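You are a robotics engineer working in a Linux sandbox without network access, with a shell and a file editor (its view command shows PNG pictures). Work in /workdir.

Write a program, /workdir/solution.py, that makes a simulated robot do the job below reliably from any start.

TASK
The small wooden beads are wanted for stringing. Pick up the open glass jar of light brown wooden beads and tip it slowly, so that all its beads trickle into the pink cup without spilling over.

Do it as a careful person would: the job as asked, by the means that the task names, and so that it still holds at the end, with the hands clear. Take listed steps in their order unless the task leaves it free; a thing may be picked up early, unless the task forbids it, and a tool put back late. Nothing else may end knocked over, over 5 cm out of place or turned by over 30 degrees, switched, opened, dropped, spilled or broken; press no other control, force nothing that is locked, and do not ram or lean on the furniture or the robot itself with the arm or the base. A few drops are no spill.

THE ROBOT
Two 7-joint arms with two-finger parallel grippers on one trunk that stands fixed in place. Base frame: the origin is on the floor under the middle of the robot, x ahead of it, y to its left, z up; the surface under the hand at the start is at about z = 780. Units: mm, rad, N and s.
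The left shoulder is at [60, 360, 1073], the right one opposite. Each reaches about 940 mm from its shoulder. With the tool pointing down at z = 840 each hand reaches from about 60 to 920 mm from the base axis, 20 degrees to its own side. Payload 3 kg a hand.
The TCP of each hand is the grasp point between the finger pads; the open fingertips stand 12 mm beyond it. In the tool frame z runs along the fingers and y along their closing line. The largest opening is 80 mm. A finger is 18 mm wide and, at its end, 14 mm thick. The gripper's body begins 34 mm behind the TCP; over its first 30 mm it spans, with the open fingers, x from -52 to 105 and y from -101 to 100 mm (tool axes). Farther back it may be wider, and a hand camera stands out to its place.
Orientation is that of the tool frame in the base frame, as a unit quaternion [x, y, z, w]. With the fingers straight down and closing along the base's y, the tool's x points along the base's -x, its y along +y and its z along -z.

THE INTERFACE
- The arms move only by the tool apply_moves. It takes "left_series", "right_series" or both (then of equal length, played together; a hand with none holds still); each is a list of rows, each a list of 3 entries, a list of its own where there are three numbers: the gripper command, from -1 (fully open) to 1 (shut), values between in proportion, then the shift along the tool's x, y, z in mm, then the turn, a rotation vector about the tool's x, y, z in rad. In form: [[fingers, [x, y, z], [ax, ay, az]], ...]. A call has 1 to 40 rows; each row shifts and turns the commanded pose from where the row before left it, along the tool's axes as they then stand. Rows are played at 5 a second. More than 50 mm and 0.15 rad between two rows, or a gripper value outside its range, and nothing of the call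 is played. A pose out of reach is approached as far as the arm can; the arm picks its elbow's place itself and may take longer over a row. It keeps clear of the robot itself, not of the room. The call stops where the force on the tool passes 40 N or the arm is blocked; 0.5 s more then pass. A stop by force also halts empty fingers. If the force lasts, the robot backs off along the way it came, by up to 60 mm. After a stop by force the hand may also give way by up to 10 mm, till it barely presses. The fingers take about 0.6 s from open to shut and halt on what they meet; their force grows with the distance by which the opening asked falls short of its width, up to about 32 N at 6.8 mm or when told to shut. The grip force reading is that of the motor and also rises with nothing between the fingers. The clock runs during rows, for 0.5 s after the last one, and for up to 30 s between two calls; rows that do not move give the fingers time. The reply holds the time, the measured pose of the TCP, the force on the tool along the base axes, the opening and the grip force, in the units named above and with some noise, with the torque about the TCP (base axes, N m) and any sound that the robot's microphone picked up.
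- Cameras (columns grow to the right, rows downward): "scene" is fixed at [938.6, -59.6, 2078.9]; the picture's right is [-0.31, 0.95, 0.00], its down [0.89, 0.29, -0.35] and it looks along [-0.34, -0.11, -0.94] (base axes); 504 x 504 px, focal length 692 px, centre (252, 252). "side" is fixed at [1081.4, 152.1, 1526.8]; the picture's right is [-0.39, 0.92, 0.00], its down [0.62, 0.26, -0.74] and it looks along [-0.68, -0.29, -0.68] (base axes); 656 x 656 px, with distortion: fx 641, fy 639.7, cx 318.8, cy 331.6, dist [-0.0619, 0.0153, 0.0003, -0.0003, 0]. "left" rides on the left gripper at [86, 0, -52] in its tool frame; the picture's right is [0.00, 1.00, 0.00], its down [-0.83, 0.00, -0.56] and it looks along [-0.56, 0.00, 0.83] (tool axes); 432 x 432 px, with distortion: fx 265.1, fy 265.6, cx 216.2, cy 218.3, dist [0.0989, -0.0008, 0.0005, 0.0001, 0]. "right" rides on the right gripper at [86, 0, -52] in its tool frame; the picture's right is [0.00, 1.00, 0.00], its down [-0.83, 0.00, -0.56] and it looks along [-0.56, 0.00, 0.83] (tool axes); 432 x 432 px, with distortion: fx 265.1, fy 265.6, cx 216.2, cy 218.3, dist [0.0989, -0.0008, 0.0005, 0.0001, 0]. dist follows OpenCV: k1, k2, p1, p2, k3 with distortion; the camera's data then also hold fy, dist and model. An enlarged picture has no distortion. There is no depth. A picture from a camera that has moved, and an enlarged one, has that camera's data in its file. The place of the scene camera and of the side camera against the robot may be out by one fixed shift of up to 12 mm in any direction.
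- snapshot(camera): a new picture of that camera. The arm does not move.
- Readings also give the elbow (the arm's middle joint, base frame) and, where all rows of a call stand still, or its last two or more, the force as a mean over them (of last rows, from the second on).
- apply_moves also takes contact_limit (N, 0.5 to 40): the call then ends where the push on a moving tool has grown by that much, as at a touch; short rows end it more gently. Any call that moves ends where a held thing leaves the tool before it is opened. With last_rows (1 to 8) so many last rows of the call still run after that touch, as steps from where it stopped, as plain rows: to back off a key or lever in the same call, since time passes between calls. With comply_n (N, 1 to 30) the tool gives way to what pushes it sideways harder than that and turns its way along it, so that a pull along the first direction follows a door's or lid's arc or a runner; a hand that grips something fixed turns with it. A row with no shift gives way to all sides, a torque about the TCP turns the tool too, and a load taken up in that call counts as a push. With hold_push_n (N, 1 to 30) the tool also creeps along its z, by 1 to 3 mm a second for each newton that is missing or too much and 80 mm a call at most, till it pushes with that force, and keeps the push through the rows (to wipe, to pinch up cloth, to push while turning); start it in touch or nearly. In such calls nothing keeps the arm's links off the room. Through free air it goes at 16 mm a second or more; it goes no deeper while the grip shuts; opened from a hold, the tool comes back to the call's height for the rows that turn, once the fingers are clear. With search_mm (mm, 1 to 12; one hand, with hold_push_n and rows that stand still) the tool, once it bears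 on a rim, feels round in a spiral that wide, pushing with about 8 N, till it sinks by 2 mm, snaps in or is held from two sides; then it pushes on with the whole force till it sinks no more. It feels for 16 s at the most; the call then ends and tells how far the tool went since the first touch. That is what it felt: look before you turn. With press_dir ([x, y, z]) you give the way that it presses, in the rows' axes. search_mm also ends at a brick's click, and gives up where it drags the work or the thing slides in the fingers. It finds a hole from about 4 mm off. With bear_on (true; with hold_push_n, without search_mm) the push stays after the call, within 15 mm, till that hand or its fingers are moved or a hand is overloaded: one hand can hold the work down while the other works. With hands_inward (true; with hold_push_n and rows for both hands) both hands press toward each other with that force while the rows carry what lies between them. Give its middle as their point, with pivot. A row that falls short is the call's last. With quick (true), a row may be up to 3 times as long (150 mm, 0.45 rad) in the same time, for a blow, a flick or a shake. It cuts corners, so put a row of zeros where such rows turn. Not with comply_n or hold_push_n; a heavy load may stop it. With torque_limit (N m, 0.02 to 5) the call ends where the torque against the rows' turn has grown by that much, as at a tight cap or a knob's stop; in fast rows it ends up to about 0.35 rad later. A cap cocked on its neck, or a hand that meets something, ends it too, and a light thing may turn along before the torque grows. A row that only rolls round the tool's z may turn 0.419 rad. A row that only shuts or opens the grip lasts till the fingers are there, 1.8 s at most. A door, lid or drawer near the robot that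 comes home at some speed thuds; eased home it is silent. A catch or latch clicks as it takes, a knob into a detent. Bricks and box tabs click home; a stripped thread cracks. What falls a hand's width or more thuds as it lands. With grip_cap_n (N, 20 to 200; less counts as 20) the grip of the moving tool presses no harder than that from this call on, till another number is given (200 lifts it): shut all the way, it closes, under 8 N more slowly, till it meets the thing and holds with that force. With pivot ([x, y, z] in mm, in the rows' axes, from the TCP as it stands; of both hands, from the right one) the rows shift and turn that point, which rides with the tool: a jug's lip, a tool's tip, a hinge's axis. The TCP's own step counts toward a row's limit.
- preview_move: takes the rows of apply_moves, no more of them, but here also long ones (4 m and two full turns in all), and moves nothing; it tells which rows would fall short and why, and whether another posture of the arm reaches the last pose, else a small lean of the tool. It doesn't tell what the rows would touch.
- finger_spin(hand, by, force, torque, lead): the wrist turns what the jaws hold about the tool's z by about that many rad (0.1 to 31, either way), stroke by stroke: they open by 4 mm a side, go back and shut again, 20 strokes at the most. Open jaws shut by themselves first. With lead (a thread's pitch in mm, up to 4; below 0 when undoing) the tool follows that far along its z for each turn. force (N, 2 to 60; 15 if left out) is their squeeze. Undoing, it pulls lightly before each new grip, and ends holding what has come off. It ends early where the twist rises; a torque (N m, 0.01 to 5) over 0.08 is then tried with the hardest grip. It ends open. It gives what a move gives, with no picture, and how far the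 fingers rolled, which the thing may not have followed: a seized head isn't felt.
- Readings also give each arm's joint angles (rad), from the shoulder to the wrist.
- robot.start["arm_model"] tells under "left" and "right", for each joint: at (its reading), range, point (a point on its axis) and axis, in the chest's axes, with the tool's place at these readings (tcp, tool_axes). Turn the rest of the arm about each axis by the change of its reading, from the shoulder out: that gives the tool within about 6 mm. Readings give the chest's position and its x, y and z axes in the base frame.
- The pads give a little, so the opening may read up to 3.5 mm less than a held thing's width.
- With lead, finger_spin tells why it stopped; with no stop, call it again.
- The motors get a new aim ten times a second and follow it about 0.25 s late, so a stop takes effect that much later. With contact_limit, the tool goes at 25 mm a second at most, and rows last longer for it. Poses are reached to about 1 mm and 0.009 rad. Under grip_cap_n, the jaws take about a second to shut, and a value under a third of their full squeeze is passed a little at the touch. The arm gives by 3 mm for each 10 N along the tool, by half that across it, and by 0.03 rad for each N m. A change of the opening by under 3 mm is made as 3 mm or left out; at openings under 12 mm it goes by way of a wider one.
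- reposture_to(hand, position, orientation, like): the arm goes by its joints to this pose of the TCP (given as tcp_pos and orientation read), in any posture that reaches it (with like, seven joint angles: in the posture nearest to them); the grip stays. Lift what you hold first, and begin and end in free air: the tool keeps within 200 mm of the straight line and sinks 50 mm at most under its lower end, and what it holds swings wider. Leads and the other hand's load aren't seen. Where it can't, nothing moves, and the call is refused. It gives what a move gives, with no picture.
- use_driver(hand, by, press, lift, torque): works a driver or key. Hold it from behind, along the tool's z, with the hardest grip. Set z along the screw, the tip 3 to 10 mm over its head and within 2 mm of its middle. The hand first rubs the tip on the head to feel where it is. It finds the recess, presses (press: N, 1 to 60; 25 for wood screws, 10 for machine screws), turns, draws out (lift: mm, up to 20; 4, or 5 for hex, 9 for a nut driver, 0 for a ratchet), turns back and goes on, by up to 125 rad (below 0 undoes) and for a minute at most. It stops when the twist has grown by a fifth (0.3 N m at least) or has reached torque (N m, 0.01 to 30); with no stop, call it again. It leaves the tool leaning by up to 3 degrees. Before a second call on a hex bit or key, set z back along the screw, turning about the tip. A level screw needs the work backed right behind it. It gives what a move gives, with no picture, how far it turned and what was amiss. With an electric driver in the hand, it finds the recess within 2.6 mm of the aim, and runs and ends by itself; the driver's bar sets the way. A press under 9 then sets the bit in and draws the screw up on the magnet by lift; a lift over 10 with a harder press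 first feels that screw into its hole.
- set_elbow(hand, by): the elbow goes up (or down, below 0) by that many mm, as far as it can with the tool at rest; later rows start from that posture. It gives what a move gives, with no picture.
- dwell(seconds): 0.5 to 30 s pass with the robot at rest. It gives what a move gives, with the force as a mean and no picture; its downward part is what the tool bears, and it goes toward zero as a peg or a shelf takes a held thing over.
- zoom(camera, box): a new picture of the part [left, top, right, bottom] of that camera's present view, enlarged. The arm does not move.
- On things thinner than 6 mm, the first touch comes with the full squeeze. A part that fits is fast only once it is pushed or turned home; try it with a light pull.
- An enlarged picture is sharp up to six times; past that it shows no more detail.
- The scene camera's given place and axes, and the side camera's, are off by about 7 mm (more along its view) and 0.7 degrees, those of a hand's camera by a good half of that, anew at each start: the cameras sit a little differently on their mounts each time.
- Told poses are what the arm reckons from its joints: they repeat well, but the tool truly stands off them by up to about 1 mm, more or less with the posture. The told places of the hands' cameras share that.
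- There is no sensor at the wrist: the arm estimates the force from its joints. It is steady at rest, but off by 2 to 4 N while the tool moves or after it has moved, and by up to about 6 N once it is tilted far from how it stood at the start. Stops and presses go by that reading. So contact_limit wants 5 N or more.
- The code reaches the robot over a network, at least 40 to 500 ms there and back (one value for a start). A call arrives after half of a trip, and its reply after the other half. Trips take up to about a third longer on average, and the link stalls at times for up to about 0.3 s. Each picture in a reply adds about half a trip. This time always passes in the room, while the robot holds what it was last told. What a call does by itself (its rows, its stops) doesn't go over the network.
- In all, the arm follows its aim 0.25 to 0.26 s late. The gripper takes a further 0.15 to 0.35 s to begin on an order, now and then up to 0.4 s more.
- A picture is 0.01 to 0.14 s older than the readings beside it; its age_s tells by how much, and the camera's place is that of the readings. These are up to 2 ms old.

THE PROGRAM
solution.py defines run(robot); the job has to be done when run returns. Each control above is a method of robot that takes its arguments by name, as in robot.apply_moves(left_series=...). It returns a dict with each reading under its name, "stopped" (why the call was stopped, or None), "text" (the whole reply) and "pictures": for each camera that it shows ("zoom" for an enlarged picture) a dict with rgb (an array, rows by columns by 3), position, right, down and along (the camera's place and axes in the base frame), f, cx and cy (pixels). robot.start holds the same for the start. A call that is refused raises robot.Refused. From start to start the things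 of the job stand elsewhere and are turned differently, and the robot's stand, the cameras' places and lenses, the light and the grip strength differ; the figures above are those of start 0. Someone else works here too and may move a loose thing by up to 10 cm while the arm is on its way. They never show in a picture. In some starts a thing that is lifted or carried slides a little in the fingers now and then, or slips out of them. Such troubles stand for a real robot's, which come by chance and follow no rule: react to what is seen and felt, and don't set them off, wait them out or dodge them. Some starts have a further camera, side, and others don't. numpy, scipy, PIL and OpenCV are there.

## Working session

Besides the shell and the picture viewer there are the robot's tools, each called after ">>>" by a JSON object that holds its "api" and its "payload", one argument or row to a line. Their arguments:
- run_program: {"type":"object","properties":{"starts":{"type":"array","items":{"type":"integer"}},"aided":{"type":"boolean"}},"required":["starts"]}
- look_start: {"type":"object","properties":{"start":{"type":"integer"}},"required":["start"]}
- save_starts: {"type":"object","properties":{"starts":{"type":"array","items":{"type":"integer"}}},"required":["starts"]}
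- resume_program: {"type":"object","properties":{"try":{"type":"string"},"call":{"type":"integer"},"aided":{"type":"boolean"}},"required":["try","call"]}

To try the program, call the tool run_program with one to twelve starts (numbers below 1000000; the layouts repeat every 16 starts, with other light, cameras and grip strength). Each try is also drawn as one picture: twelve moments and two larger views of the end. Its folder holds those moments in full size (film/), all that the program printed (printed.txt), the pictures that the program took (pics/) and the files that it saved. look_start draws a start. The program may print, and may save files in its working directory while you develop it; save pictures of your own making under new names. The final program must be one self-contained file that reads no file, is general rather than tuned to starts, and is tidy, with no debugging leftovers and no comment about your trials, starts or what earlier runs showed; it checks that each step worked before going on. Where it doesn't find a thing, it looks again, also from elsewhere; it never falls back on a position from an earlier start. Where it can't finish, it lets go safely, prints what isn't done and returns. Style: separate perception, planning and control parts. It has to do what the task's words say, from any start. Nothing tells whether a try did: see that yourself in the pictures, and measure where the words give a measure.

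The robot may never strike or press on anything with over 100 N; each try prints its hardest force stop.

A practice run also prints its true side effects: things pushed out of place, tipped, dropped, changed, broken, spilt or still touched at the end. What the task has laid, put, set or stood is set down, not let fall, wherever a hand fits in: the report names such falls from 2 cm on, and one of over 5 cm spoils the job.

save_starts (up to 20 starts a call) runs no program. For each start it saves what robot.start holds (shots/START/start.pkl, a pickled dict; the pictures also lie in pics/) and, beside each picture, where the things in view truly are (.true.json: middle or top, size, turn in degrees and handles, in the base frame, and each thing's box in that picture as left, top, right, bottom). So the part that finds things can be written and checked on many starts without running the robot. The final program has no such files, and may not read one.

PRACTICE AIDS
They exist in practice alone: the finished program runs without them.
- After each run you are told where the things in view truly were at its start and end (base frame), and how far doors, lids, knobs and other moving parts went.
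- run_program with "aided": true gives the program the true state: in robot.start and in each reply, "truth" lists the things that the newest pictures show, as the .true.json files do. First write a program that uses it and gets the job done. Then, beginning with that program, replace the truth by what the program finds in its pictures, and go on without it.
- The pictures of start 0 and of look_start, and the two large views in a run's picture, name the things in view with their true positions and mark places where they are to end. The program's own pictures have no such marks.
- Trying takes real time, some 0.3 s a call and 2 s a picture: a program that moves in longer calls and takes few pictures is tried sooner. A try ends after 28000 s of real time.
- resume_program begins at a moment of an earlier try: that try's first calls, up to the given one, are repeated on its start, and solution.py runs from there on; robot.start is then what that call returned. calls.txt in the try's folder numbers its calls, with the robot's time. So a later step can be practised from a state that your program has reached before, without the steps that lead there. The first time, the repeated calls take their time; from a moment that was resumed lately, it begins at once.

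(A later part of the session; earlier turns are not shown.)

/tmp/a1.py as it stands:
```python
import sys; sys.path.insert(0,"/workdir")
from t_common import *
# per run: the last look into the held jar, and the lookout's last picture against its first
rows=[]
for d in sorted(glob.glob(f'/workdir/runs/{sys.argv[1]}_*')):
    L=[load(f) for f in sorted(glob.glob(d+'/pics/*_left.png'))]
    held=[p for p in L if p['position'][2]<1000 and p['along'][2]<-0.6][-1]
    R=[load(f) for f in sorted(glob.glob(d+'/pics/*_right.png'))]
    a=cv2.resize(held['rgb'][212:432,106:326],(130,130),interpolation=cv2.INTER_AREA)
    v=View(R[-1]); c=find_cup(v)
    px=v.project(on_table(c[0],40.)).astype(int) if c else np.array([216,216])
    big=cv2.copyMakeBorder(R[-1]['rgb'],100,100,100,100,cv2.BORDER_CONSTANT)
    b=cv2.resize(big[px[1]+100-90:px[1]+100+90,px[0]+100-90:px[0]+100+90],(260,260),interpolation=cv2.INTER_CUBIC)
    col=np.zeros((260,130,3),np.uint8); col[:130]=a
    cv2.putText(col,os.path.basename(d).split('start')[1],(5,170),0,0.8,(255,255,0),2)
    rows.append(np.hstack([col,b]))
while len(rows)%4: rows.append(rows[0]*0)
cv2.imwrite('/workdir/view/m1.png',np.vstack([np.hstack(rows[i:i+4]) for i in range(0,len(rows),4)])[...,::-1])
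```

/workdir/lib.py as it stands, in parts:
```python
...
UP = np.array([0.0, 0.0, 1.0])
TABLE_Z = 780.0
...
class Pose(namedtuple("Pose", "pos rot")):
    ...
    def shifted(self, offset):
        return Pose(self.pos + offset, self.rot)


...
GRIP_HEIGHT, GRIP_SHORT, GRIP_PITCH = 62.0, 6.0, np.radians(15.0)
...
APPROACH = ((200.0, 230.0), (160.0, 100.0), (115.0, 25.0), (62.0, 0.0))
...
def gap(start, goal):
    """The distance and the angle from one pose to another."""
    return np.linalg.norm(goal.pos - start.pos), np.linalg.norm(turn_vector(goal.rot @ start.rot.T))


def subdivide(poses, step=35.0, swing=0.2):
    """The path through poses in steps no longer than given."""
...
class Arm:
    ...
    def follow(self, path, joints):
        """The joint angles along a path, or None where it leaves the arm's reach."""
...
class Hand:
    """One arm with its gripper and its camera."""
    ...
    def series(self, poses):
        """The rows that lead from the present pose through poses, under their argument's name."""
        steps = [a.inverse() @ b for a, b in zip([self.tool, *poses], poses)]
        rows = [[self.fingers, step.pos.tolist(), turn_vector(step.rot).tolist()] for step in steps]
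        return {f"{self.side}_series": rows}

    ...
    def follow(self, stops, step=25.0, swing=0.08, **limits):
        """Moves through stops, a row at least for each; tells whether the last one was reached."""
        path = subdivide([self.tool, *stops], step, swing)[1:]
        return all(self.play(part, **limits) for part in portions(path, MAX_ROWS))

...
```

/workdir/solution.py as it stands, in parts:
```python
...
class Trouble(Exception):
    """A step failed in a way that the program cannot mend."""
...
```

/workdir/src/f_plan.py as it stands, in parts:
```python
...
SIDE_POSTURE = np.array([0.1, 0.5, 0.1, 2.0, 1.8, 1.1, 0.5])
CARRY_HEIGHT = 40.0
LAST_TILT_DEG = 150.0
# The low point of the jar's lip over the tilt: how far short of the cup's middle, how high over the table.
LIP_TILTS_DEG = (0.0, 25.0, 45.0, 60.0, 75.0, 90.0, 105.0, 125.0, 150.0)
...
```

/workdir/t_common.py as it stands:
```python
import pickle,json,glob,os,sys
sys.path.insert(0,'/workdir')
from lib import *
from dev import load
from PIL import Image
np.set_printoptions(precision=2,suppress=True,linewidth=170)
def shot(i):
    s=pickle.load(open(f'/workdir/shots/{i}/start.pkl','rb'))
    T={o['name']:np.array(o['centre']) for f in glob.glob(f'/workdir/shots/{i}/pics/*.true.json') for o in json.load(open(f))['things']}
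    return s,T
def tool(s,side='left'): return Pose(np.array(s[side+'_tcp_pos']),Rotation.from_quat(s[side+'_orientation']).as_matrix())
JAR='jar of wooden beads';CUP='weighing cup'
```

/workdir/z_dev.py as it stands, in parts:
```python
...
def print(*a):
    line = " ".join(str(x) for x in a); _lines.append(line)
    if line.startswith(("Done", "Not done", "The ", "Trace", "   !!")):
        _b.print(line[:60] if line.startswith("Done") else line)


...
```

```bash
cd /workdir && tail -15 runs/025_start4021/calls.txt | cut -c1-400; ls runs/025_start4021/pics | tail -12; cat runs/025_start4021/printed.txt
```

```text
79 134.5 s snapshot
80 136.5 s apply_moves
81 137.6 s dwell
82 137.7 s snapshot
83 139.5 s apply_moves
84 140.6 s dwell
85 140.7 s snapshot
86 143.4 s apply_moves
87 144.6 s dwell
88 144.7 s snapshot
89 148.3 s apply_moves
90 149.4 s dwell
91 151.2 s apply_moves
92 154.2 s apply_moves
93 155.3 s apply_moves
090_left.json
090_left.png
095_left.json
095_left.png
098_right.json
098_right.png
101_right.json
101_right.png
105_left.json
105_left.png
108_left.json
108_left.png
Not done: the left hand could not draw back.
The hand could not be cleared: the left hand could not draw back.
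```

View /workdir/runs/025_start4021/film.png

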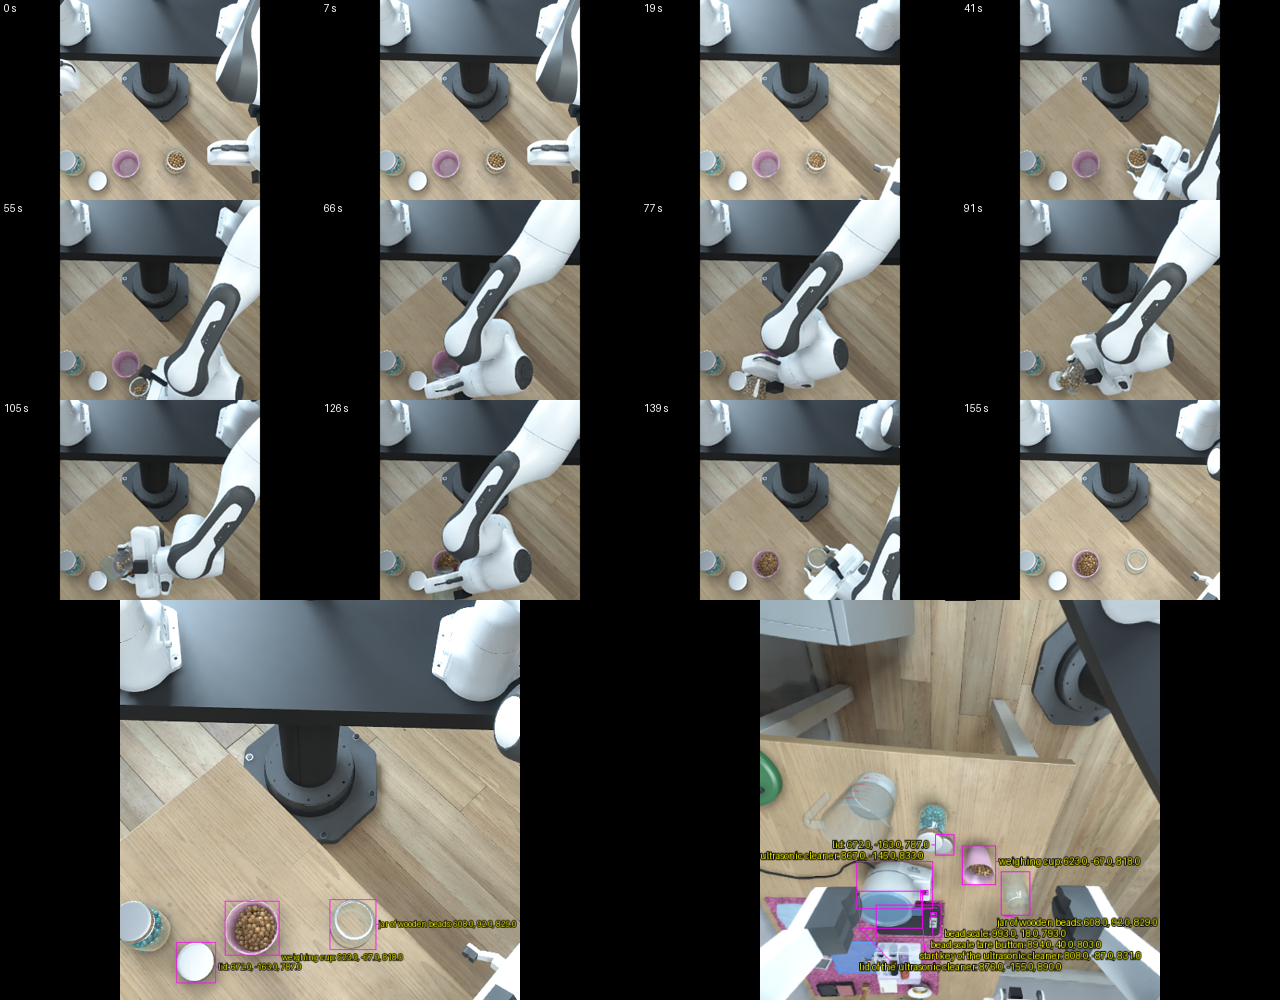

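```bash
cd /workdir && cp lib.py solution.py && cat >> solution.py <<'E'


def run(robot):
    hand = Hand(robot, "left")
    print("before", hand.tool.pos.round(1), hand.tool.rot[:, 2].round(2), hand.joints)
    tool = hand.tool
    away = -tool.rot[:, 2] * [1.0, 1.0, 0.0]
    rise = TABLE_Z + GRIP_HEIGHT + APPROACH[0][1] - tool.pos[2]
    stops = [tool.shifted(away * 65.0 + UP * 5.0), tool.shifted(away * 170.0 + UP * rise)]
    path = subdivide([hand.tool, *stops], 25.0, 0.08)[1:]
    print(robot.preview_move(**hand.series(path))["text"])
    print(hand.follow(stops), "goal", stops[-1].pos.round(1), gap(hand.tool, stops[-1]))
    print(hand.reading["text"])
E
```

```text
(no output)
```

>>> {"api": "resume_program", "payload": {
  "try": "025_start4021",
  "call": 91
}}

```text
start 4021: the program ran to its end; ended at 155 s after 2 calls; force stops 0; side effects: none; picture: runs/026_start4021/film.png
truly, at the start (base frame, mm): jar of wooden beads middle [608.0, 91.0, 829.0], turned 151.0 degrees; weighing cup middle [623.0, -67.0, 818.0], turned -48.0 degrees; lid middle [622.0, -247.0, 874.0], turned -135.0 degrees; jar of turquoise glass beads middle [622.0, -247.0, 829.0], turned -135.0 degrees; water jug middle [682.0, -399.0, 852.0], turned -45.0 degrees; lid middle [672.0, -163.0, 787.0], turned -135.0 degrees
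truly, at the end (base frame, mm): jar of wooden beads middle [608.0, 92.0, 829.0], turned 136.0 degrees; weighing cup middle [623.0, -67.0, 818.0], turned -48.0 degrees; bead scale tare button middle [894.0, 40.0, 803.0], slid to -0.0 (shut 0.0, open 2.0); start key of the ultrasonic cleaner middle [808.0, -87.0, 831.0], slid to -0.0 (shut 0.0, open 2.0); bead scale middle [993.0, 18.0, 793.0], turned -135.0 degrees; lid of the ultrasonic cleaner middle [876.0, -155.0, 890.0], turned to -0.0 degrees (shut 0.0, open 102.0); ultrasonic cleaner middle [867.0, -145.0, 833.0], turned -135.0 degrees; lid middle [672.0, -163.0, 787.0], turned -135.0 degrees
truly, parts that move: bead scale tare button slides from 0 (shut) to 2 (open) mm: -0 at the start, -0 to -0 on the way, -0 at the end; start key of the ultrasonic cleaner slides from 0 (shut) to 2 (open) mm: -0 at the start, -0 to -0 on the way, -0 at the end; lid of the ultrasonic cleaner turns from 0 (shut) to 102 (open) degrees: -0 at the start, -0 to -0 on the way, -0 at the end
before [611.4  95.4 843.1] [-0.66 -0.7  -0.27] [0.084 0.998 0.096 1.349 0.878 1.735 0.674]
left hand would fall short: row 11, 12, 13 (row 11: the arm is stretched; short by 11.0 mm and 0.0 rad; no clear posture reaches the last pose from here; it does with the tool turned by [-0.105, -0.105, 0.506] rad about the base axes)
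False goal [ 723.5  214.6 1072. ] (np.float64(60.620254827371596), np.float64(0.005975148481277661))
clock: 154.5
left_tcp_pos: [706.7, 197.5, 1016.3]
left_orientation: [-0.319, 0.73, -0.239, -0.555]
left_ft_force: [1.9, -3.4, -1.1]
left_moment: [-0.2, -0.08, -0.35]
left_gripper_width: 80.0
left_grip_force: 0.1
left_joint angles: [-0.101, 1.299, 0.255, 0.426, 0.852, 2.229, 1.164]
left_elbow: [385.9, 371.9, 1081.0]
left hand out of reach, approached as far as the arm can: row 11 (row 11: the arm is stretched; short by 11.0 mm and 0.0 rad)
right_tcp_pos: [379.3, -429.6, 1229.7]
right_orientation: [-0.422, 0.907, 0.001, 0.002]
right_ft_force: [-0.5, -1.0, 0.2]
right_moment: [0.33, -0.3, 0.19]
right_gripper_width: 80.0
right_grip_force: 0.1
right_joint angles: [0.143, -0.752, -0.239, 2.318, -0.159, 1.56, -0.904]
right_elbow: [-92.8, -402.1, 1358.9]
left joints allow a turn about the tool's z of: [4.887, -0.873]
chest position: [0.1, -0.1, 1073.1]
chest axes: [[1.0, 0.0, 0.0], [0.0, 1.0, 0.0001], [0.0, -0.0001, 1.0]]
```

```bash
cd /workdir && ./build.sh final && cmp solution.py view/final_v3.py && ls src && grep -n "def withdraw" -A14 src/*.py && grep -n "def carry_stops" -B2 -A6 src/*.py && cat build.sh && cat src/z_dev.py 2>/dev/null | head -120
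```

```text
a_head.py
b_see.py
c_see2.py
d_ring.py
e_room.py
f_plan.py
g_ctl.py
h_job.py
src/h_job.py:236:    def withdraw(self):
src/h_job.py-237-        """Opens the fingers and draws the hand back and up, clear of the jar."""
src/h_job.py-238-        self.known.hold = None
src/h_job.py-239-        if self.hand.fingers != OPEN:
src/h_job.py-240-            self.hand.set_fingers(OPEN)
src/h_job.py-241-        tool = self.hand.tool
src/h_job.py-242-        away = -tool.rot[:, 2] * [1.0, 1.0, 0.0] if self.tilt_deg < 20.0 else np.zeros(3)
src/h_job.py-243-        rise = TABLE_Z + GRIP_HEIGHT + APPROACH[0][1] - tool.pos[2]
src/h_job.py-244-        self.tilt_deg = 0.0
src/h_job.py-245-        if rise > 10.0:
src/h_job.py-246-            self.go([tool.shifted(away * 65.0 + UP * 5.0), tool.shifted(away * 170.0 + UP * rise)],
src/h_job.py-247-                    "the left hand could not draw back")
src/h_job.py-248-
src/h_job.py-249-    def tool_for(self, jar):
src/h_job.py-250-        """The tool's pose that puts the held jar in a given pose."""
src/f_plan.py-160-
src/f_plan.py-161-
src/f_plan.py:162:def carry_stops(start, goal):
src/f_plan.py-163-    """Up first or down last, so that the way between two poses is level."""
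src/f_plan.py-164-    height = max(start.pos[2], goal.pos[2])
src/f_plan.py-165-    return [start, start.shifted(UP * (height - start.pos[2])), goal.shifted(UP * (height - goal.pos[2])), goal]
src/f_plan.py-166-
src/f_plan.py-167-
src/f_plan.py-168-class Planner:
#!/bin/bash
cd /workdir; cat src/[a-y]_*.py > lib.py
if [ "$1" = dev ]; then cat lib.py z_dev.py > solution.py; elif [ "$1" = final ]; then cp lib.py solution.py; fi
python -c "import ast;ast.parse(open('lib.py').read())"
```

```bash
cd /workdir && python3 /tmp/a1.py 025
```

```text
(no output)
```

View /workdir/view/m1.png

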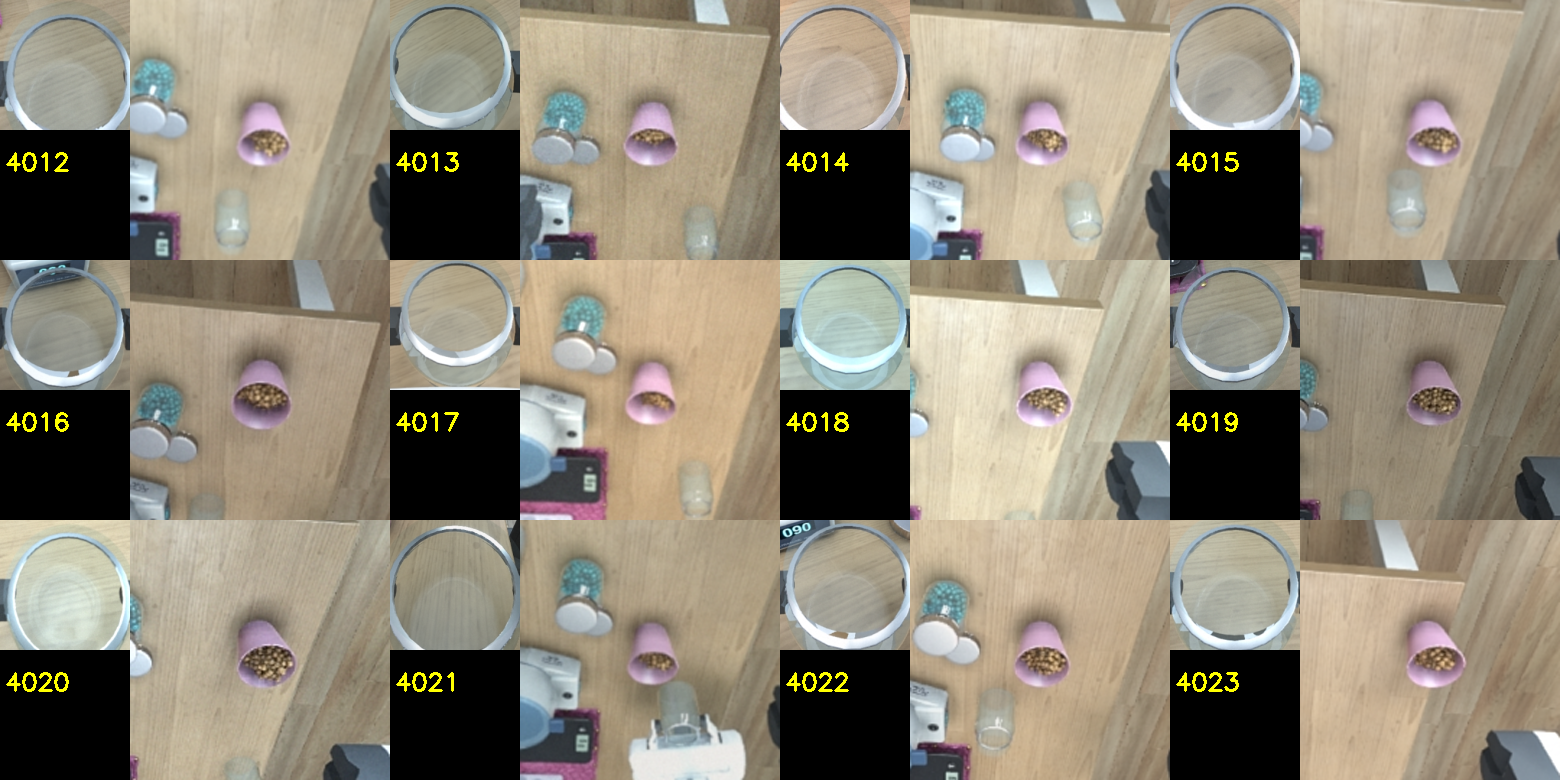

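```bash
cd /workdir && python3 - <<'E'
import re
p='src/f_plan.py'; s=open(p).read()
s=s.replace('''    return [start, start.shifted(UP * (height - start.pos[2])), goal.shifted(UP * (height - goal.pos[2])), goal]
''','''    return [start, start.shifted(UP * (height - start.pos[2])), goal.shifted(UP * (height - goal.pos[2])), goal]


def retreats(tool):
    """Ways to draw the open hand off the jar, back and then up: from the widest to one that goes straight up."""
    back = -tool.rot[:, 2] * [1.0, 1.0, 0.0]
    rise = TABLE_Z + GRIP_HEIGHT + APPROACH[0][1] - tool.pos[2]
    return [[tool.shifted(back * first + UP * 5.0), tool.shifted(back * last + UP * rise)]
            for first, last in ((65.0, 170.0), (65.0, 65.0), (25.0, 25.0), (0.0, 0.0))]
''')
s=s.replace('''CARRY_HEIGHT = 40.0
''','''CARRY_HEIGHT = 40.0
CLEAR_HEIGHT = 220.0  # of the TCP over the table, with the hand above all that stands there
''')
open(p,'w').write(s)
p='src/h_job.py'; s=open(p).read()
old=s[s.index('        tool = self.hand.tool\n        away = -tool'):s.index('    def tool_for')]
new='''        *backward, upward = retreats(self.hand.tool)
        ways = backward if self.tilt_deg < 20.0 else []
        self.tilt_deg = 0.0
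        if not self.hand_is_clear():
            self.hand.follow(next(filter(self.hand.can_follow, ways), upward))
        if not self.hand_is_clear():
            raise Trouble("the left hand could not draw back")

    def hand_is_clear(self):
        return self.hand.tool.pos[2] > TABLE_Z + CLEAR_HEIGHT

'''
s=s.replace(old,new)
open(p,'w').write(s)
E
./build.sh final && diff solution.py view/final_v3.py; cat z_dev.py | head -150
```

```text
465d464
< CLEAR_HEIGHT = 220.0  # of the TCP over the table, with the hand above all that stands there
622,629d620
< def retreats(tool):
<     """Ways to draw the open hand off the jar, back and then up: from the widest to one that goes straight up."""
<     back = -tool.rot[:, 2] * [1.0, 1.0, 0.0]
<     rise = TABLE_Z + GRIP_HEIGHT + APPROACH[0][1] - tool.pos[2]
<     return [[tool.shifted(back * first + UP * 5.0), tool.shifted(back * last + UP * rise)]
<             for first, last in ((65.0, 170.0), (65.0, 65.0), (25.0, 25.0), (0.0, 0.0))]
< 
< 
1056,1057c1047,1049
<         *backward, upward = retreats(self.hand.tool)
<         ways = backward if self.tilt_deg < 20.0 else []
---
>         tool = self.hand.tool
>         away = -tool.rot[:, 2] * [1.0, 1.0, 0.0] if self.tilt_deg < 20.0 else np.zeros(3)
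>         rise = TABLE_Z + GRIP_HEIGHT + APPROACH[0][1] - tool.pos[2]
1059,1065c1051,1053
<         if not self.hand_is_clear():
<             self.hand.follow(next(filter(self.hand.can_follow, ways), upward))
<         if not self.hand_is_clear():
<             raise Trouble("the left hand could not draw back")
< 
<     def hand_is_clear(self):
<         return self.hand.tool.pos[2] > TABLE_Z + CLEAR_HEIGHT
---
>         if rise > 10.0:
>             self.go([tool.shifted(away * 65.0 + UP * 5.0), tool.shifted(away * 170.0 + UP * rise)],
>                     "the left hand could not draw back")


# ---- development hooks ----
import json as _json, time as _time, traceback as _tb
np.set_printoptions(precision=1, suppress=True, linewidth=200)
_state = {"truth": {}, "n": 0, "log": []}
_JAR, _CUP = "jar of wooden beads", "weighing cup"
import builtins as _b
_lines = []


def print(*a):
    line = " ".join(str(x) for x in a); _lines.append(line)
    if line.startswith(("Done", "Not done", "The ", "Trace", "   !!")):
        _b.print(line[:60] if line.startswith("Done") else line)


class _Spy:
    def __init__(s, robot):
        s._r = robot; s.start = robot.start; s.Refused = robot.Refused
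        s._truth(robot.start)

    def _truth(s, r):
        for o in r.get("truth", []) or []:
            old = _state["truth"].get(o["name"])
            if old and o["name"] != "lid" and not o["name"].endswith(("bead", "cord")) and (o["name"] != _JAR or _state.get("last", s.start)["left_gripper_width"] > 77) and np.linalg.norm(np.array(old["centre"]) - o["centre"]) > 2:
                print("   !! moved", o["name"], old["centre"], o["centre"])
            _state["truth"][o["name"]] = o

    def __getattr__(s, name):
        f = getattr(s._r, name)
        def call(**kw):
            r = f(**kw); _state["n"] += 1
            s._truth(r)
            extra = [x for x in r["text"].split("\n") if x and not x.startswith(("stopped", "left", "right", "chest", "clock", "truth"))]
            if name in ("snapshot", "zoom"):
                _state["log"].append(dict(n=_state["n"], name=name, camera=kw["camera"], truth=r.get("truth"), **{k: np.asarray(v).tolist() for k, v in _state.get("last", s.start).items() if k.startswith(("left_", "right_"))}))
            elif name == "dwell":
                _state["last"] = r
            elif name == "preview_move":
                print(f"#{_state['n']} preview", r["text"][:150])
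            else:
                _state["last"] = r
                print(f"#{_state['n']} {name} t={r['clock']} stop={str(r['stopped'])[:60]} L={r['left_tcp_pos']} F={r['left_ft_force']} w={r['left_gripper_width']} g={r['left_grip_force']} q={r['left_joint angles']}", str(extra)[:300] if extra else "")
            return r
        return call


def _true(name):
    o = _state["truth"].get(name)
    return None if o is None else np.array(o["centre"])


def _wrap(name, show):
    f = globals()[name]
    def g(*a, **k):
        t = _time.process_time(); r = f(*a, **k)
        print(f"   [{_state['n']}] {name}:", show(r, *a), f"({_time.process_time() - t:.1f}s)")
        return r
    globals()[name] = g


def _err(xy, name):
    t = _true(name)
    return "" if t is None else f"err {xy - t[:2]}"


def _showhold(r, view, tool, hold, *a):
    jar = tool @ r[0]; rel = r[0] @ planned_hold().inverse(); t = _true(_JAR)
    return f"score {r[1]:.2f} slide {rel.pos} pivot {np.degrees(turn_vector(rel.rot))[1]:.1f} tilt {np.degrees(np.arccos(jar.rot[2,2])):.1f}" + ("" if t is None else f" true tilt {_state['truth'][_JAR].get('tilt')} err(tool) {(jar.apply(UP*49)-t)@tool.rot}")


_wrap("find_cup", lambda r, *a: r and f"{r[0]} share {r[1]:.2f} {_err(r[0], _CUP)}")
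_wrap("find_standing_jar", lambda r, v, near, reach: f"reach {reach} " + (f"{r[0]} score {r[1]:.2f} {_err(r[0], _JAR)}" if r else "None"))
_wrap("measure_camera_shift", lambda r, *a: f"{r[0]} score {r[1]:.2f}")
_wrap("measure_hold", _showhold)
_wrap("beads_in_tipped_jar", lambda r, *a: f"{r:.0f}")
_wrap("beads_in_upright_jar", lambda r, *a: f"{r:.0f}")
_wrap("bead_share", lambda r, *a: f"{r:.2f}")
_best = Planner.ranked
def _best2(options):
    print("   merit", round(max([o[0] for o in options], default=0), 2))
    return _best(options)
Planner.ranked = staticmethod(_best2)


def _wrapm(cls, name):
    f = getattr(cls, name)
    def g(*a, **k):
        t = _time.process_time(); r = f(*a, **k)
        print(f"   plan {name}:", r if r is None else r.pos if isinstance(r, Pose) else np.degrees(r[:3]).round().tolist() + [r[3]] if isinstance(r, Pour) else np.degrees(r[0]).round(), f"({_time.process_time() - t:.1f}s)")
        return r
    setattr(cls, name, g)


for _n in ("grasp", "place"):
    _wrapm(Planner, _n)
_wrapm(Job, "choose_pour")
_run = run


def run(robot):
    try:
        _run(_Spy(robot))
    except Exception:
        print(_tb.format_exc())
    print("END")
    _json.dump(_state["log"], open("log.json", "w"))
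    open("dev.txt", "w").write("\n".join(_lines) + "\n")
```

>>> {"api": "run_program", "payload": {
  "starts": [4021]
}}

```text
start 4021: the program ran to its end; ended at 141 s after 96 calls; force stops 0; side effects: none; picture: runs/027_start4021/film.png
truly, at the start (base frame, mm): jar of wooden beads middle [608.0, 91.0, 829.0], turned 151.0 degrees; weighing cup middle [623.0, -67.0, 818.0], turned -48.0 degrees; lid middle [622.0, -247.0, 874.0], turned -135.0 degrees; jar of turquoise glass beads middle [622.0, -247.0, 829.0], turned -135.0 degrees; water jug middle [682.0, -399.0, 852.0], turned -45.0 degrees; lid middle [672.0, -163.0, 787.0], turned -135.0 degrees
truly, at the end (base frame, mm): jar of wooden beads middle [608.0, 90.0, 829.0], turned 135.0 degrees; weighing cup middle [623.0, -67.0, 818.0], turned -48.0 degrees; start key of the ultrasonic cleaner middle [808.0, -87.0, 831.0], slid to -0.0 (shut 0.0, open 2.0); bead scale tare button middle [894.0, 40.0, 803.0], slid to -0.0 (shut 0.0, open 2.0); lid of the ultrasonic cleaner middle [876.0, -155.0, 890.0], turned to -0.0 degrees (shut 0.0, open 102.0); lid middle [672.0, -163.0, 787.0], turned -135.0 degrees; ultrasonic cleaner middle [867.0, -145.0, 833.0], turned -135.0 degrees; lid middle [622.0, -247.0, 874.0], turned -135.0 degrees
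truly, parts that move: bead scale tare button slides from 0 (shut) to 2 (open) mm: -0 at the start, -0 to -0 on the way, -0 at the end; start key of the ultrasonic cleaner slides from 0 (shut) to 2 (open) mm: -0 at the start, -0 to -0 on the way, -0 at the end; lid of the ultrasonic cleaner turns from 0 (shut) to 102 (open) degrees: -0 at the start, -0 to -0 on the way, -0 at the end
Done: the beads are in the pink cup and the empty jar stands on the table.
```

>>> {"api": "run_program", "payload": {
  "starts": [5004,5005,5006,5007,5008,5009,5010,5011,5012,5013,5014,5015]
}}

```text
start 5004: the program ran to its end; ended at 172 s after 101 calls; force stops 0; side effects: none; picture: runs/028_start5004/film.png
truly, at the start (base frame, mm): jar of wooden beads middle [767.0, 42.0, 829.0], turned 68.0 degrees; weighing cup middle [580.0, -103.0, 818.0], turned 26.0 degrees; lid middle [658.0, -283.0, 874.0], turned -135.0 degrees; jar of turquoise glass beads middle [658.0, -283.0, 829.0], turned -135.0 degrees
truly, at the end (base frame, mm): jar of wooden beads middle [766.0, 42.0, 829.0], turned 68.0 degrees; weighing cup middle [580.0, -103.0, 818.0], turned 26.0 degrees; bead scale tare button middle [929.0, 4.0, 803.0], slid to -0.0 (shut 0.0, open 2.0); start key of the ultrasonic cleaner middle [844.0, -122.0, 831.0], slid to -0.0 (shut 0.0, open 2.0)
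truly, parts that move: bead scale tare button slides from 0 (shut) to 2 (open) mm: -0 at the start, -0 to -0 on the way, -0 at the end; start key of the ultrasonic cleaner slides from 0 (shut) to 2 (open) mm: -0 at the start, -0 to -0 on the way, -0 at the end; lid of the ultrasonic cleaner turns from 0 (shut) to 102 (open) degrees: -0 at the start, -0 to -0 on the way, -0 at the end
Done: the beads are in the pink cup and the empty jar stands on the table.

start 5005: the program ran to its end; ended at 171 s after 102 calls; force stops 0; side effects: none; picture: runs/028_start5005/film.png
truly, at the start (base frame, mm): jar of wooden beads middle [739.0, 101.0, 829.0], turned -36.0 degrees; weighing cup middle [631.0, -174.0, 818.0], turned -1.0 degrees; lid middle [728.0, -283.0, 874.0], turned -135.0 degrees; jar of turquoise glass beads middle [728.0, -283.0, 829.0], turned -135.0 degrees
truly, at the end (base frame, mm): jar of wooden beads middle [740.0, 100.0, 829.0], turned -46.0 degrees; weighing cup middle [631.0, -174.0, 818.0], turned -1.0 degrees
truly, parts that move: bead scale tare button slides from 0 (shut) to 2 (open) mm: -0 at the start, -0 to -0 on the way, -0 at the end; start key of the ultrasonic cleaner slides from 0 (shut) to 2 (open) mm: -0 at the start, -0 to -0 on the way, -0 at the end; lid of the ultrasonic cleaner turns from 0 (shut) to 102 (open) degrees: -0 at the start, -0 to -0 on the way, -0 at the end
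Done: the beads are in the pink cup and the empty jar stands on the table.

start 5006: the program ran to its end; ended at 139 s after 94 calls; force stops 0; side effects: none; picture: runs/028_start5006/film.png
truly, at the start (base frame, mm): jar of wooden beads middle [642.0, 105.0, 829.0], turned 57.0 degrees; weighing cup middle [577.0, -112.0, 818.0], turned 87.0 degrees; lid middle [658.0, -212.0, 874.0], turned -135.0 degrees; jar of turquoise glass beads middle [658.0, -212.0, 829.0], turned -135.0 degrees; water jug middle [718.0, -364.0, 852.0], turned -45.0 degrees; lid middle [707.0, -127.0, 787.0], turned -135.0 degrees
truly, at the end (base frame, mm): jar of wooden beads middle [643.0, 104.0, 829.0], turned 58.0 degrees; weighing cup middle [577.0, -112.0, 818.0], turned 87.0 degrees
truly, parts that move: bead scale tare button slides from 0 (shut) to 2 (open) mm: -0 at the start, -0 to -0 on the way, -0 at the end; start key of the ultrasonic cleaner slides from 0 (shut) to 2 (open) mm: -0 at the start, -0 to -0 on the way, -0 at the end; lid of the ultrasonic cleaner turns from 0 (shut) to 102 (open) degrees: -0 at the start, -0 to -0 on the way, -0 at the end
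Done: the beads are in the pink cup and the empty jar stands on the table.

start 5007: the program ran to its end; ended at 162 s after 101 calls; force stops 0; side effects: none; picture: runs/028_start5007/film.png
truly, at the start (base frame, mm): jar of wooden beads middle [663.0, -1.0, 829.0], turned -26.0 degrees; weighing cup middle [532.0, -109.0, 818.0], turned 56.0 degrees; lid middle [658.0, -283.0, 874.0], turned -135.0 degrees; jar of turquoise glass beads middle [658.0, -283.0, 829.0], turned -135.0 degrees; water jug middle [718.0, -435.0, 852.0], turned -45.0 degrees
truly, at the end (base frame, mm): jar of wooden beads middle [663.0, -2.0, 829.0], turned -26.0 degrees; weighing cup middle [532.0, -109.0, 818.0], turned 56.0 degrees; start key of the ultrasonic cleaner middle [844.0, -122.0, 831.0], slid to -0.0 (shut 0.0, open 2.0); bead scale tare button middle [929.0, 4.0, 803.0], slid to -0.0 (shut 0.0, open 2.0)
truly, parts that move: bead scale tare button slides from 0 (shut) to 2 (open) mm: -0 at the start, -0 to -0 on the way, -0 at the end; start key of the ultrasonic cleaner slides from 0 (shut) to 2 (open) mm: -0 at the start, -0 to -0 on the way, -0 at the end; lid of the ultrasonic cleaner turns from 0 (shut) to 102 (open) degrees: -0 at the start, -0 to -0 on the way, -0 at the end
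Done: the beads are in the pink cup and the empty jar stands on the table.

start 5008: the program ran to its end; ended at 168 s after 102 calls; force stops 0; side effects: none; picture: runs/028_start5008/film.png
truly, at the start (base frame, mm): jar of wooden beads middle [818.0, -88.0, 829.0], turned -148.0 degrees; weighing cup middle [541.0, -251.0, 818.0], turned -90.0 degrees; lid middle [693.0, -318.0, 874.0], turned -135.0 degrees
truly, at the end (base frame, mm): jar of wooden beads middle [818.0, -87.0, 829.0], turned -149.0 degrees; weighing cup middle [541.0, -251.0, 818.0], turned -90.0 degrees; start key of the ultrasonic cleaner middle [879.0, -158.0, 831.0], slid to -0.0 (shut 0.0, open 2.0); bead scale tare button middle [964.0, -31.0, 803.0], slid to -0.0 (shut 0.0, open 2.0); lid of the ultrasonic cleaner middle [947.0, -225.0, 890.0], turned to -0.0 degrees (shut 0.0, open 102.0); lid middle [743.0, -233.0, 787.0], turned -135.0 degrees; ultrasonic cleaner middle [938.0, -216.0, 833.0], turned -135.0 degrees; lid middle [693.0, -318.0, 874.0], turned -135.0 degrees; bead scale middle [1064.0, -53.0, 793.0], turned -135.0 degrees
truly, parts that move: start key of the ultrasonic cleaner slides from 0 (shut) to 2 (open) mm: -0 at the start, -0 to -0 on the way, -0 at the end; bead scale tare button slides from 0 (shut) to 2 (open) mm: -0 at the start, -0 to -0 on the way, -0 at the end; lid of the ultrasonic cleaner turns from 0 (shut) to 102 (open) degrees: -0 at the start, -0 to -0 on the way, -0 at the end
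Done: the beads are in the pink cup and the empty jar stands on the table.

start 5009: the program ran to its end; ended at 182 s after 101 calls; force stops 0; side effects: none; picture: runs/028_start5009/film.png
truly, at the start (base frame, mm): jar of wooden beads middle [782.0, 178.0, 829.0], turned 86.0 degrees; weighing cup middle [666.0, -105.0, 818.0], turned -46.0 degrees; lid middle [658.0, -283.0, 874.0], turned -135.0 degrees; jar of turquoise glass beads middle [658.0, -283.0, 829.0], turned -135.0 degrees; water jug middle [718.0, -435.0, 852.0], turned -45.0 degrees; lid middle [707.0, -198.0, 787.0], turned -135.0 degrees; lid of the ultrasonic cleaner middle [911.0, -190.0, 890.0], turned to -0.0 degrees (shut 0.0, open 102.0); start key of the ultrasonic cleaner middle [844.0, -122.0, 831.0], slid to -0.0 (shut 0.0, open 2.0); ultrasonic cleaner middle [902.0, -181.0, 833.0], turned -135.0 degrees
truly, at the end (base frame, mm): jar of wooden beads middle [782.0, 179.0, 829.0], turned 86.0 degrees; weighing cup middle [666.0, -105.0, 818.0], turned -46.0 degrees
truly, parts that move: lid of the ultrasonic cleaner turns from 0 (shut) to 102 (open) degrees: -0 at the start, -0 to -0 on the way, -0 at the end; start key of the ultrasonic cleaner slides from 0 (shut) to 2 (open) mm: -0 at the start, -0 to -0 on the way, -0 at the end; bead scale tare button slides from 0 (shut) to 2 (open) mm: -0 at the start, -0 to -0 on the way, -0 at the end
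Done: the beads are in the pink cup and the empty jar stands on the table.

start 5010: the program ran to its end; ended at 152 s after 107 calls; force stops 0; side effects: none; picture: runs/028_start5010/film.png
truly, at the start (base frame, mm): jar of wooden beads middle [776.0, 214.0, 829.0], turned -46.0 degrees; weighing cup middle [506.0, -101.0, 818.0], turned 49.0 degrees; lid middle [693.0, -247.0, 874.0], turned -135.0 degrees; jar of turquoise glass beads middle [693.0, -247.0, 829.0], turned -135.0 degrees; lid middle [742.0, -162.0, 787.0], turned -135.0 degrees; water jug middle [753.0, -399.0, 852.0], turned -45.0 degrees
truly, at the end (base frame, mm): jar of wooden beads middle [776.0, 214.0, 829.0], turned -45.0 degrees; weighing cup middle [506.0, -101.0, 818.0], turned 49.0 degrees
truly, parts that move: bead scale tare button slides from 0 (shut) to 2 (open) mm: -0 at the start, -0 to -0 on the way, -0 at the end; start key of the ultrasonic cleaner slides from 0 (shut) to 2 (open) mm: -0 at the start, -0 to -0 on the way, -0 at the end; lid of the ultrasonic cleaner turns from 0 (shut) to 102 (open) degrees: -0 at the start, -0 to -0 on the way, -0 at the end
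Done: the beads are in the pink cup and the empty jar stands on the table.

start 5011: the program ran to its end; ended at 163 s after 109 calls; force stops 0; side effects: none; picture: runs/028_start5011/film.png
truly, at the start (base frame, mm): jar of wooden beads middle [846.0, 88.0, 829.0], turned 37.0 degrees; weighing cup middle [522.0, -105.0, 818.0], turned -60.0 degrees; lid middle [693.0, -247.0, 874.0], turned -135.0 degrees; jar of turquoise glass beads middle [693.0, -247.0, 829.0], turned -135.0 degrees; water jug middle [753.0, -400.0, 852.0], turned -45.0 degrees; lid middle [742.0, -163.0, 787.0], turned -135.0 degrees
truly, at the end (base frame, mm): jar of wooden beads middle [847.0, 86.0, 829.0], turned 37.0 degrees; weighing cup middle [522.0, -105.0, 818.0], turned -60.0 degrees; bead scale tare button middle [964.0, 40.0, 803.0], slid to -0.0 (shut 0.0, open 2.0); start key of the ultrasonic cleaner middle [879.0, -87.0, 831.0], slid to -0.0 (shut 0.0, open 2.0)
truly, parts that move: bead scale tare button slides from 0 (shut) to 2 (open) mm: -0 at the start, -0 to -0 on the way, -0 at the end; start key of the ultrasonic cleaner slides from 0 (shut) to 2 (open) mm: -0 at the start, -0 to -0 on the way, -0 at the end; lid of the ultrasonic cleaner turns from 0 (shut) to 102 (open) degrees: -0 at the start, -0 to -0 on the way, -0 at the end
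Done: the beads are in the pink cup and the empty jar stands on the table.

start 5012: the program ran to its end; ended at 235 s after 121 calls; force stops 0; side effects: none; picture: runs/028_start5012/film.png
truly, at the start (base frame, mm): jar of wooden beads middle [658.0, 174.0, 829.0], turned 162.0 degrees; weighing cup middle [453.0, -106.0, 818.0], turned 1.0 degrees; lid middle [587.0, -283.0, 874.0], turned -135.0 degrees; jar of turquoise glass beads middle [587.0, -283.0, 829.0], turned -135.0 degrees; lid of the ultrasonic cleaner middle [841.0, -190.0, 890.0], turned to -0.0 degrees (shut 0.0, open 102.0); water jug middle [647.0, -435.0, 852.0], turned -45.0 degrees; lid middle [636.0, -198.0, 787.0], turned -135.0 degrees; start key of the ultrasonic cleaner middle [773.0, -122.0, 831.0], slid to -0.0 (shut 0.0, open 2.0); ultrasonic cleaner middle [832.0, -181.0, 833.0], turned -135.0 degrees
truly, at the end (base frame, mm): jar of wooden beads middle [658.0, 173.0, 829.0], turned 162.0 degrees; weighing cup middle [453.0, -106.0, 818.0], turned 1.0 degrees; lid middle [587.0, -283.0, 874.0], turned -135.0 degrees
truly, parts that move: lid of the ultrasonic cleaner turns from 0 (shut) to 102 (open) degrees: -0 at the start, -0 to -0 on the way, -0 at the end; start key of the ultrasonic cleaner slides from 0 (shut) to 2 (open) mm: -0 at the start, -0 to -0 on the way, -0 at the end; bead scale tare button slides from 0 (shut) to 2 (open) mm: -0 at the start, -0 to -0 on the way, -0 at the end
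Done: the beads are in the pink cup and the empty jar stands on the table.

start 5013: the program ran to its end; ended at 166 s after 94 calls; force stops 0; side effects: none; picture: runs/028_start5013/film.png
truly, at the start (base frame, mm): jar of wooden beads middle [608.0, 91.0, 829.0], turned 151.0 degrees; weighing cup middle [623.0, -67.0, 818.0], turned -48.0 degrees; lid middle [622.0, -247.0, 874.0], turned -135.0 degrees; water jug middle [682.0, -400.0, 852.0], turned -45.0 degrees; jar of turquoise glass beads middle [622.0, -247.0, 829.0], turned -135.0 degrees; lid middle [672.0, -163.0, 787.0], turned -135.0 degrees; lid of the ultrasonic cleaner middle [876.0, -155.0, 890.0], turned to -0.0 degrees (shut 0.0, open 102.0); start key of the ultrasonic cleaner middle [808.0, -87.0, 831.0], slid to -0.0 (shut 0.0, open 2.0); ultrasonic cleaner middle [867.0, -146.0, 833.0], turned -135.0 degrees
truly, at the end (base frame, mm): jar of wooden beads middle [609.0, 90.0, 829.0], turned 151.0 degrees; weighing cup middle [623.0, -67.0, 818.0], turned -49.0 degrees
truly, parts that move: lid of the ultrasonic cleaner turns from 0 (shut) to 102 (open) degrees: -0 at the start, -0 to -0 on the way, -0 at the end; start key of the ultrasonic cleaner slides from 0 (shut) to 2 (open) mm: -0 at the start, -0 to -0 on the way, -0 at the end; bead scale tare button slides from 0 (shut) to 2 (open) mm: -0 at the start, -0 to -0 on the way, -0 at the end
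Done: the beads are in the pink cup and the empty jar stands on the table.

start 5014: the program ran to its end; ended at 187 s after 117 calls; force stops 0; side effects: none; picture: runs/028_start5014/film.png
truly, at the start (base frame, mm): jar of wooden beads middle [715.0, -94.0, 829.0], turned -175.0 degrees; weighing cup middle [556.0, -166.0, 818.0], turned -77.0 degrees; lid middle [622.0, -318.0, 874.0], turned -135.0 degrees; jar of turquoise glass beads middle [622.0, -318.0, 829.0], turned -135.0 degrees; water jug middle [682.0, -470.0, 852.0], turned -45.0 degrees; lid middle [672.0, -233.0, 787.0], turned -135.0 degrees
truly, at the end (base frame, mm): jar of wooden beads middle [716.0, -96.0, 829.0], turned -173.0 degrees; weighing cup middle [556.0, -166.0, 818.0], turned -77.0 degrees; start key of the ultrasonic cleaner middle [808.0, -158.0, 831.0], slid to -0.0 (shut 0.0, open 2.0); bead scale tare button middle [894.0, -31.0, 803.0], slid to -0.0 (shut 0.0, open 2.0); lid of the ultrasonic cleaner middle [876.0, -225.0, 890.0], turned to -0.0 degrees (shut 0.0, open 102.0); lid middle [672.0, -233.0, 787.0], turned -135.0 degrees; ultrasonic cleaner middle [867.0, -216.0, 833.0], turned -135.0 degrees; lid middle [622.0, -318.0, 874.0], turned -135.0 degrees
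truly, parts that move: bead scale tare button slides from 0 (shut) to 2 (open) mm: -0 at the start, -0 to -0 on the way, -0 at the end; start key of the ultrasonic cleaner slides from 0 (shut) to 2 (open) mm: -0 at the start, -0 to -0 on the way, -0 at the end; lid of the ultrasonic cleaner turns from 0 (shut) to 102 (open) degrees: -0 at the start, -0 to -0 on the way, -0 at the end
The jar slipped out of the fingers; looking for it.
Done: the beads are in the pink cup and the empty jar stands on the table.

start 5015: the program ran to its end; ended at 212 s after 113 calls; force stops 0; side effects: none; picture: runs/028_start5015/film.png
truly, at the start (base frame, mm): jar of wooden beads middle [817.0, 204.0, 829.0], turned 174.0 degrees; weighing cup middle [454.0, -95.0, 818.0], turned 133.0 degrees; lid middle [693.0, -247.0, 874.0], turned -135.0 degrees; jar of turquoise glass beads middle [693.0, -247.0, 829.0], turned -135.0 degrees; lid middle [742.0, -162.0, 787.0], turned -135.0 degrees; water jug middle [753.0, -399.0, 852.0], turned -45.0 degrees; lid of the ultrasonic cleaner middle [947.0, -155.0, 890.0], turned to -0.0 degrees (shut 0.0, open 102.0); start key of the ultrasonic cleaner middle [879.0, -87.0, 831.0], slid to -0.0 (shut 0.0, open 2.0)
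truly, at the end (base frame, mm): jar of wooden beads middle [819.0, 204.0, 829.0], turned 174.0 degrees; weighing cup middle [454.0, -95.0, 818.0], turned 133.0 degrees
truly, parts that move: lid of the ultrasonic cleaner turns from 0 (shut) to 102 (open) degrees: -0 at the start, -0 to -0 on the way, -0 at the end; start key of the ultrasonic cleaner slides from 0 (shut) to 2 (open) mm: -0 at the start, -0 to -0 on the way, -0 at the end; bead scale tare button slides from 0 (shut) to 2 (open) mm: -0 at the start, -0 to -0 on the way, -0 at the end
Done: the beads are in the pink cup and the empty jar stands on the table.
```

```bash
cd /workdir && cp solution.py view/final_v4.py && python3 /tmp/a1.py 028
```

```text
(no output)
```

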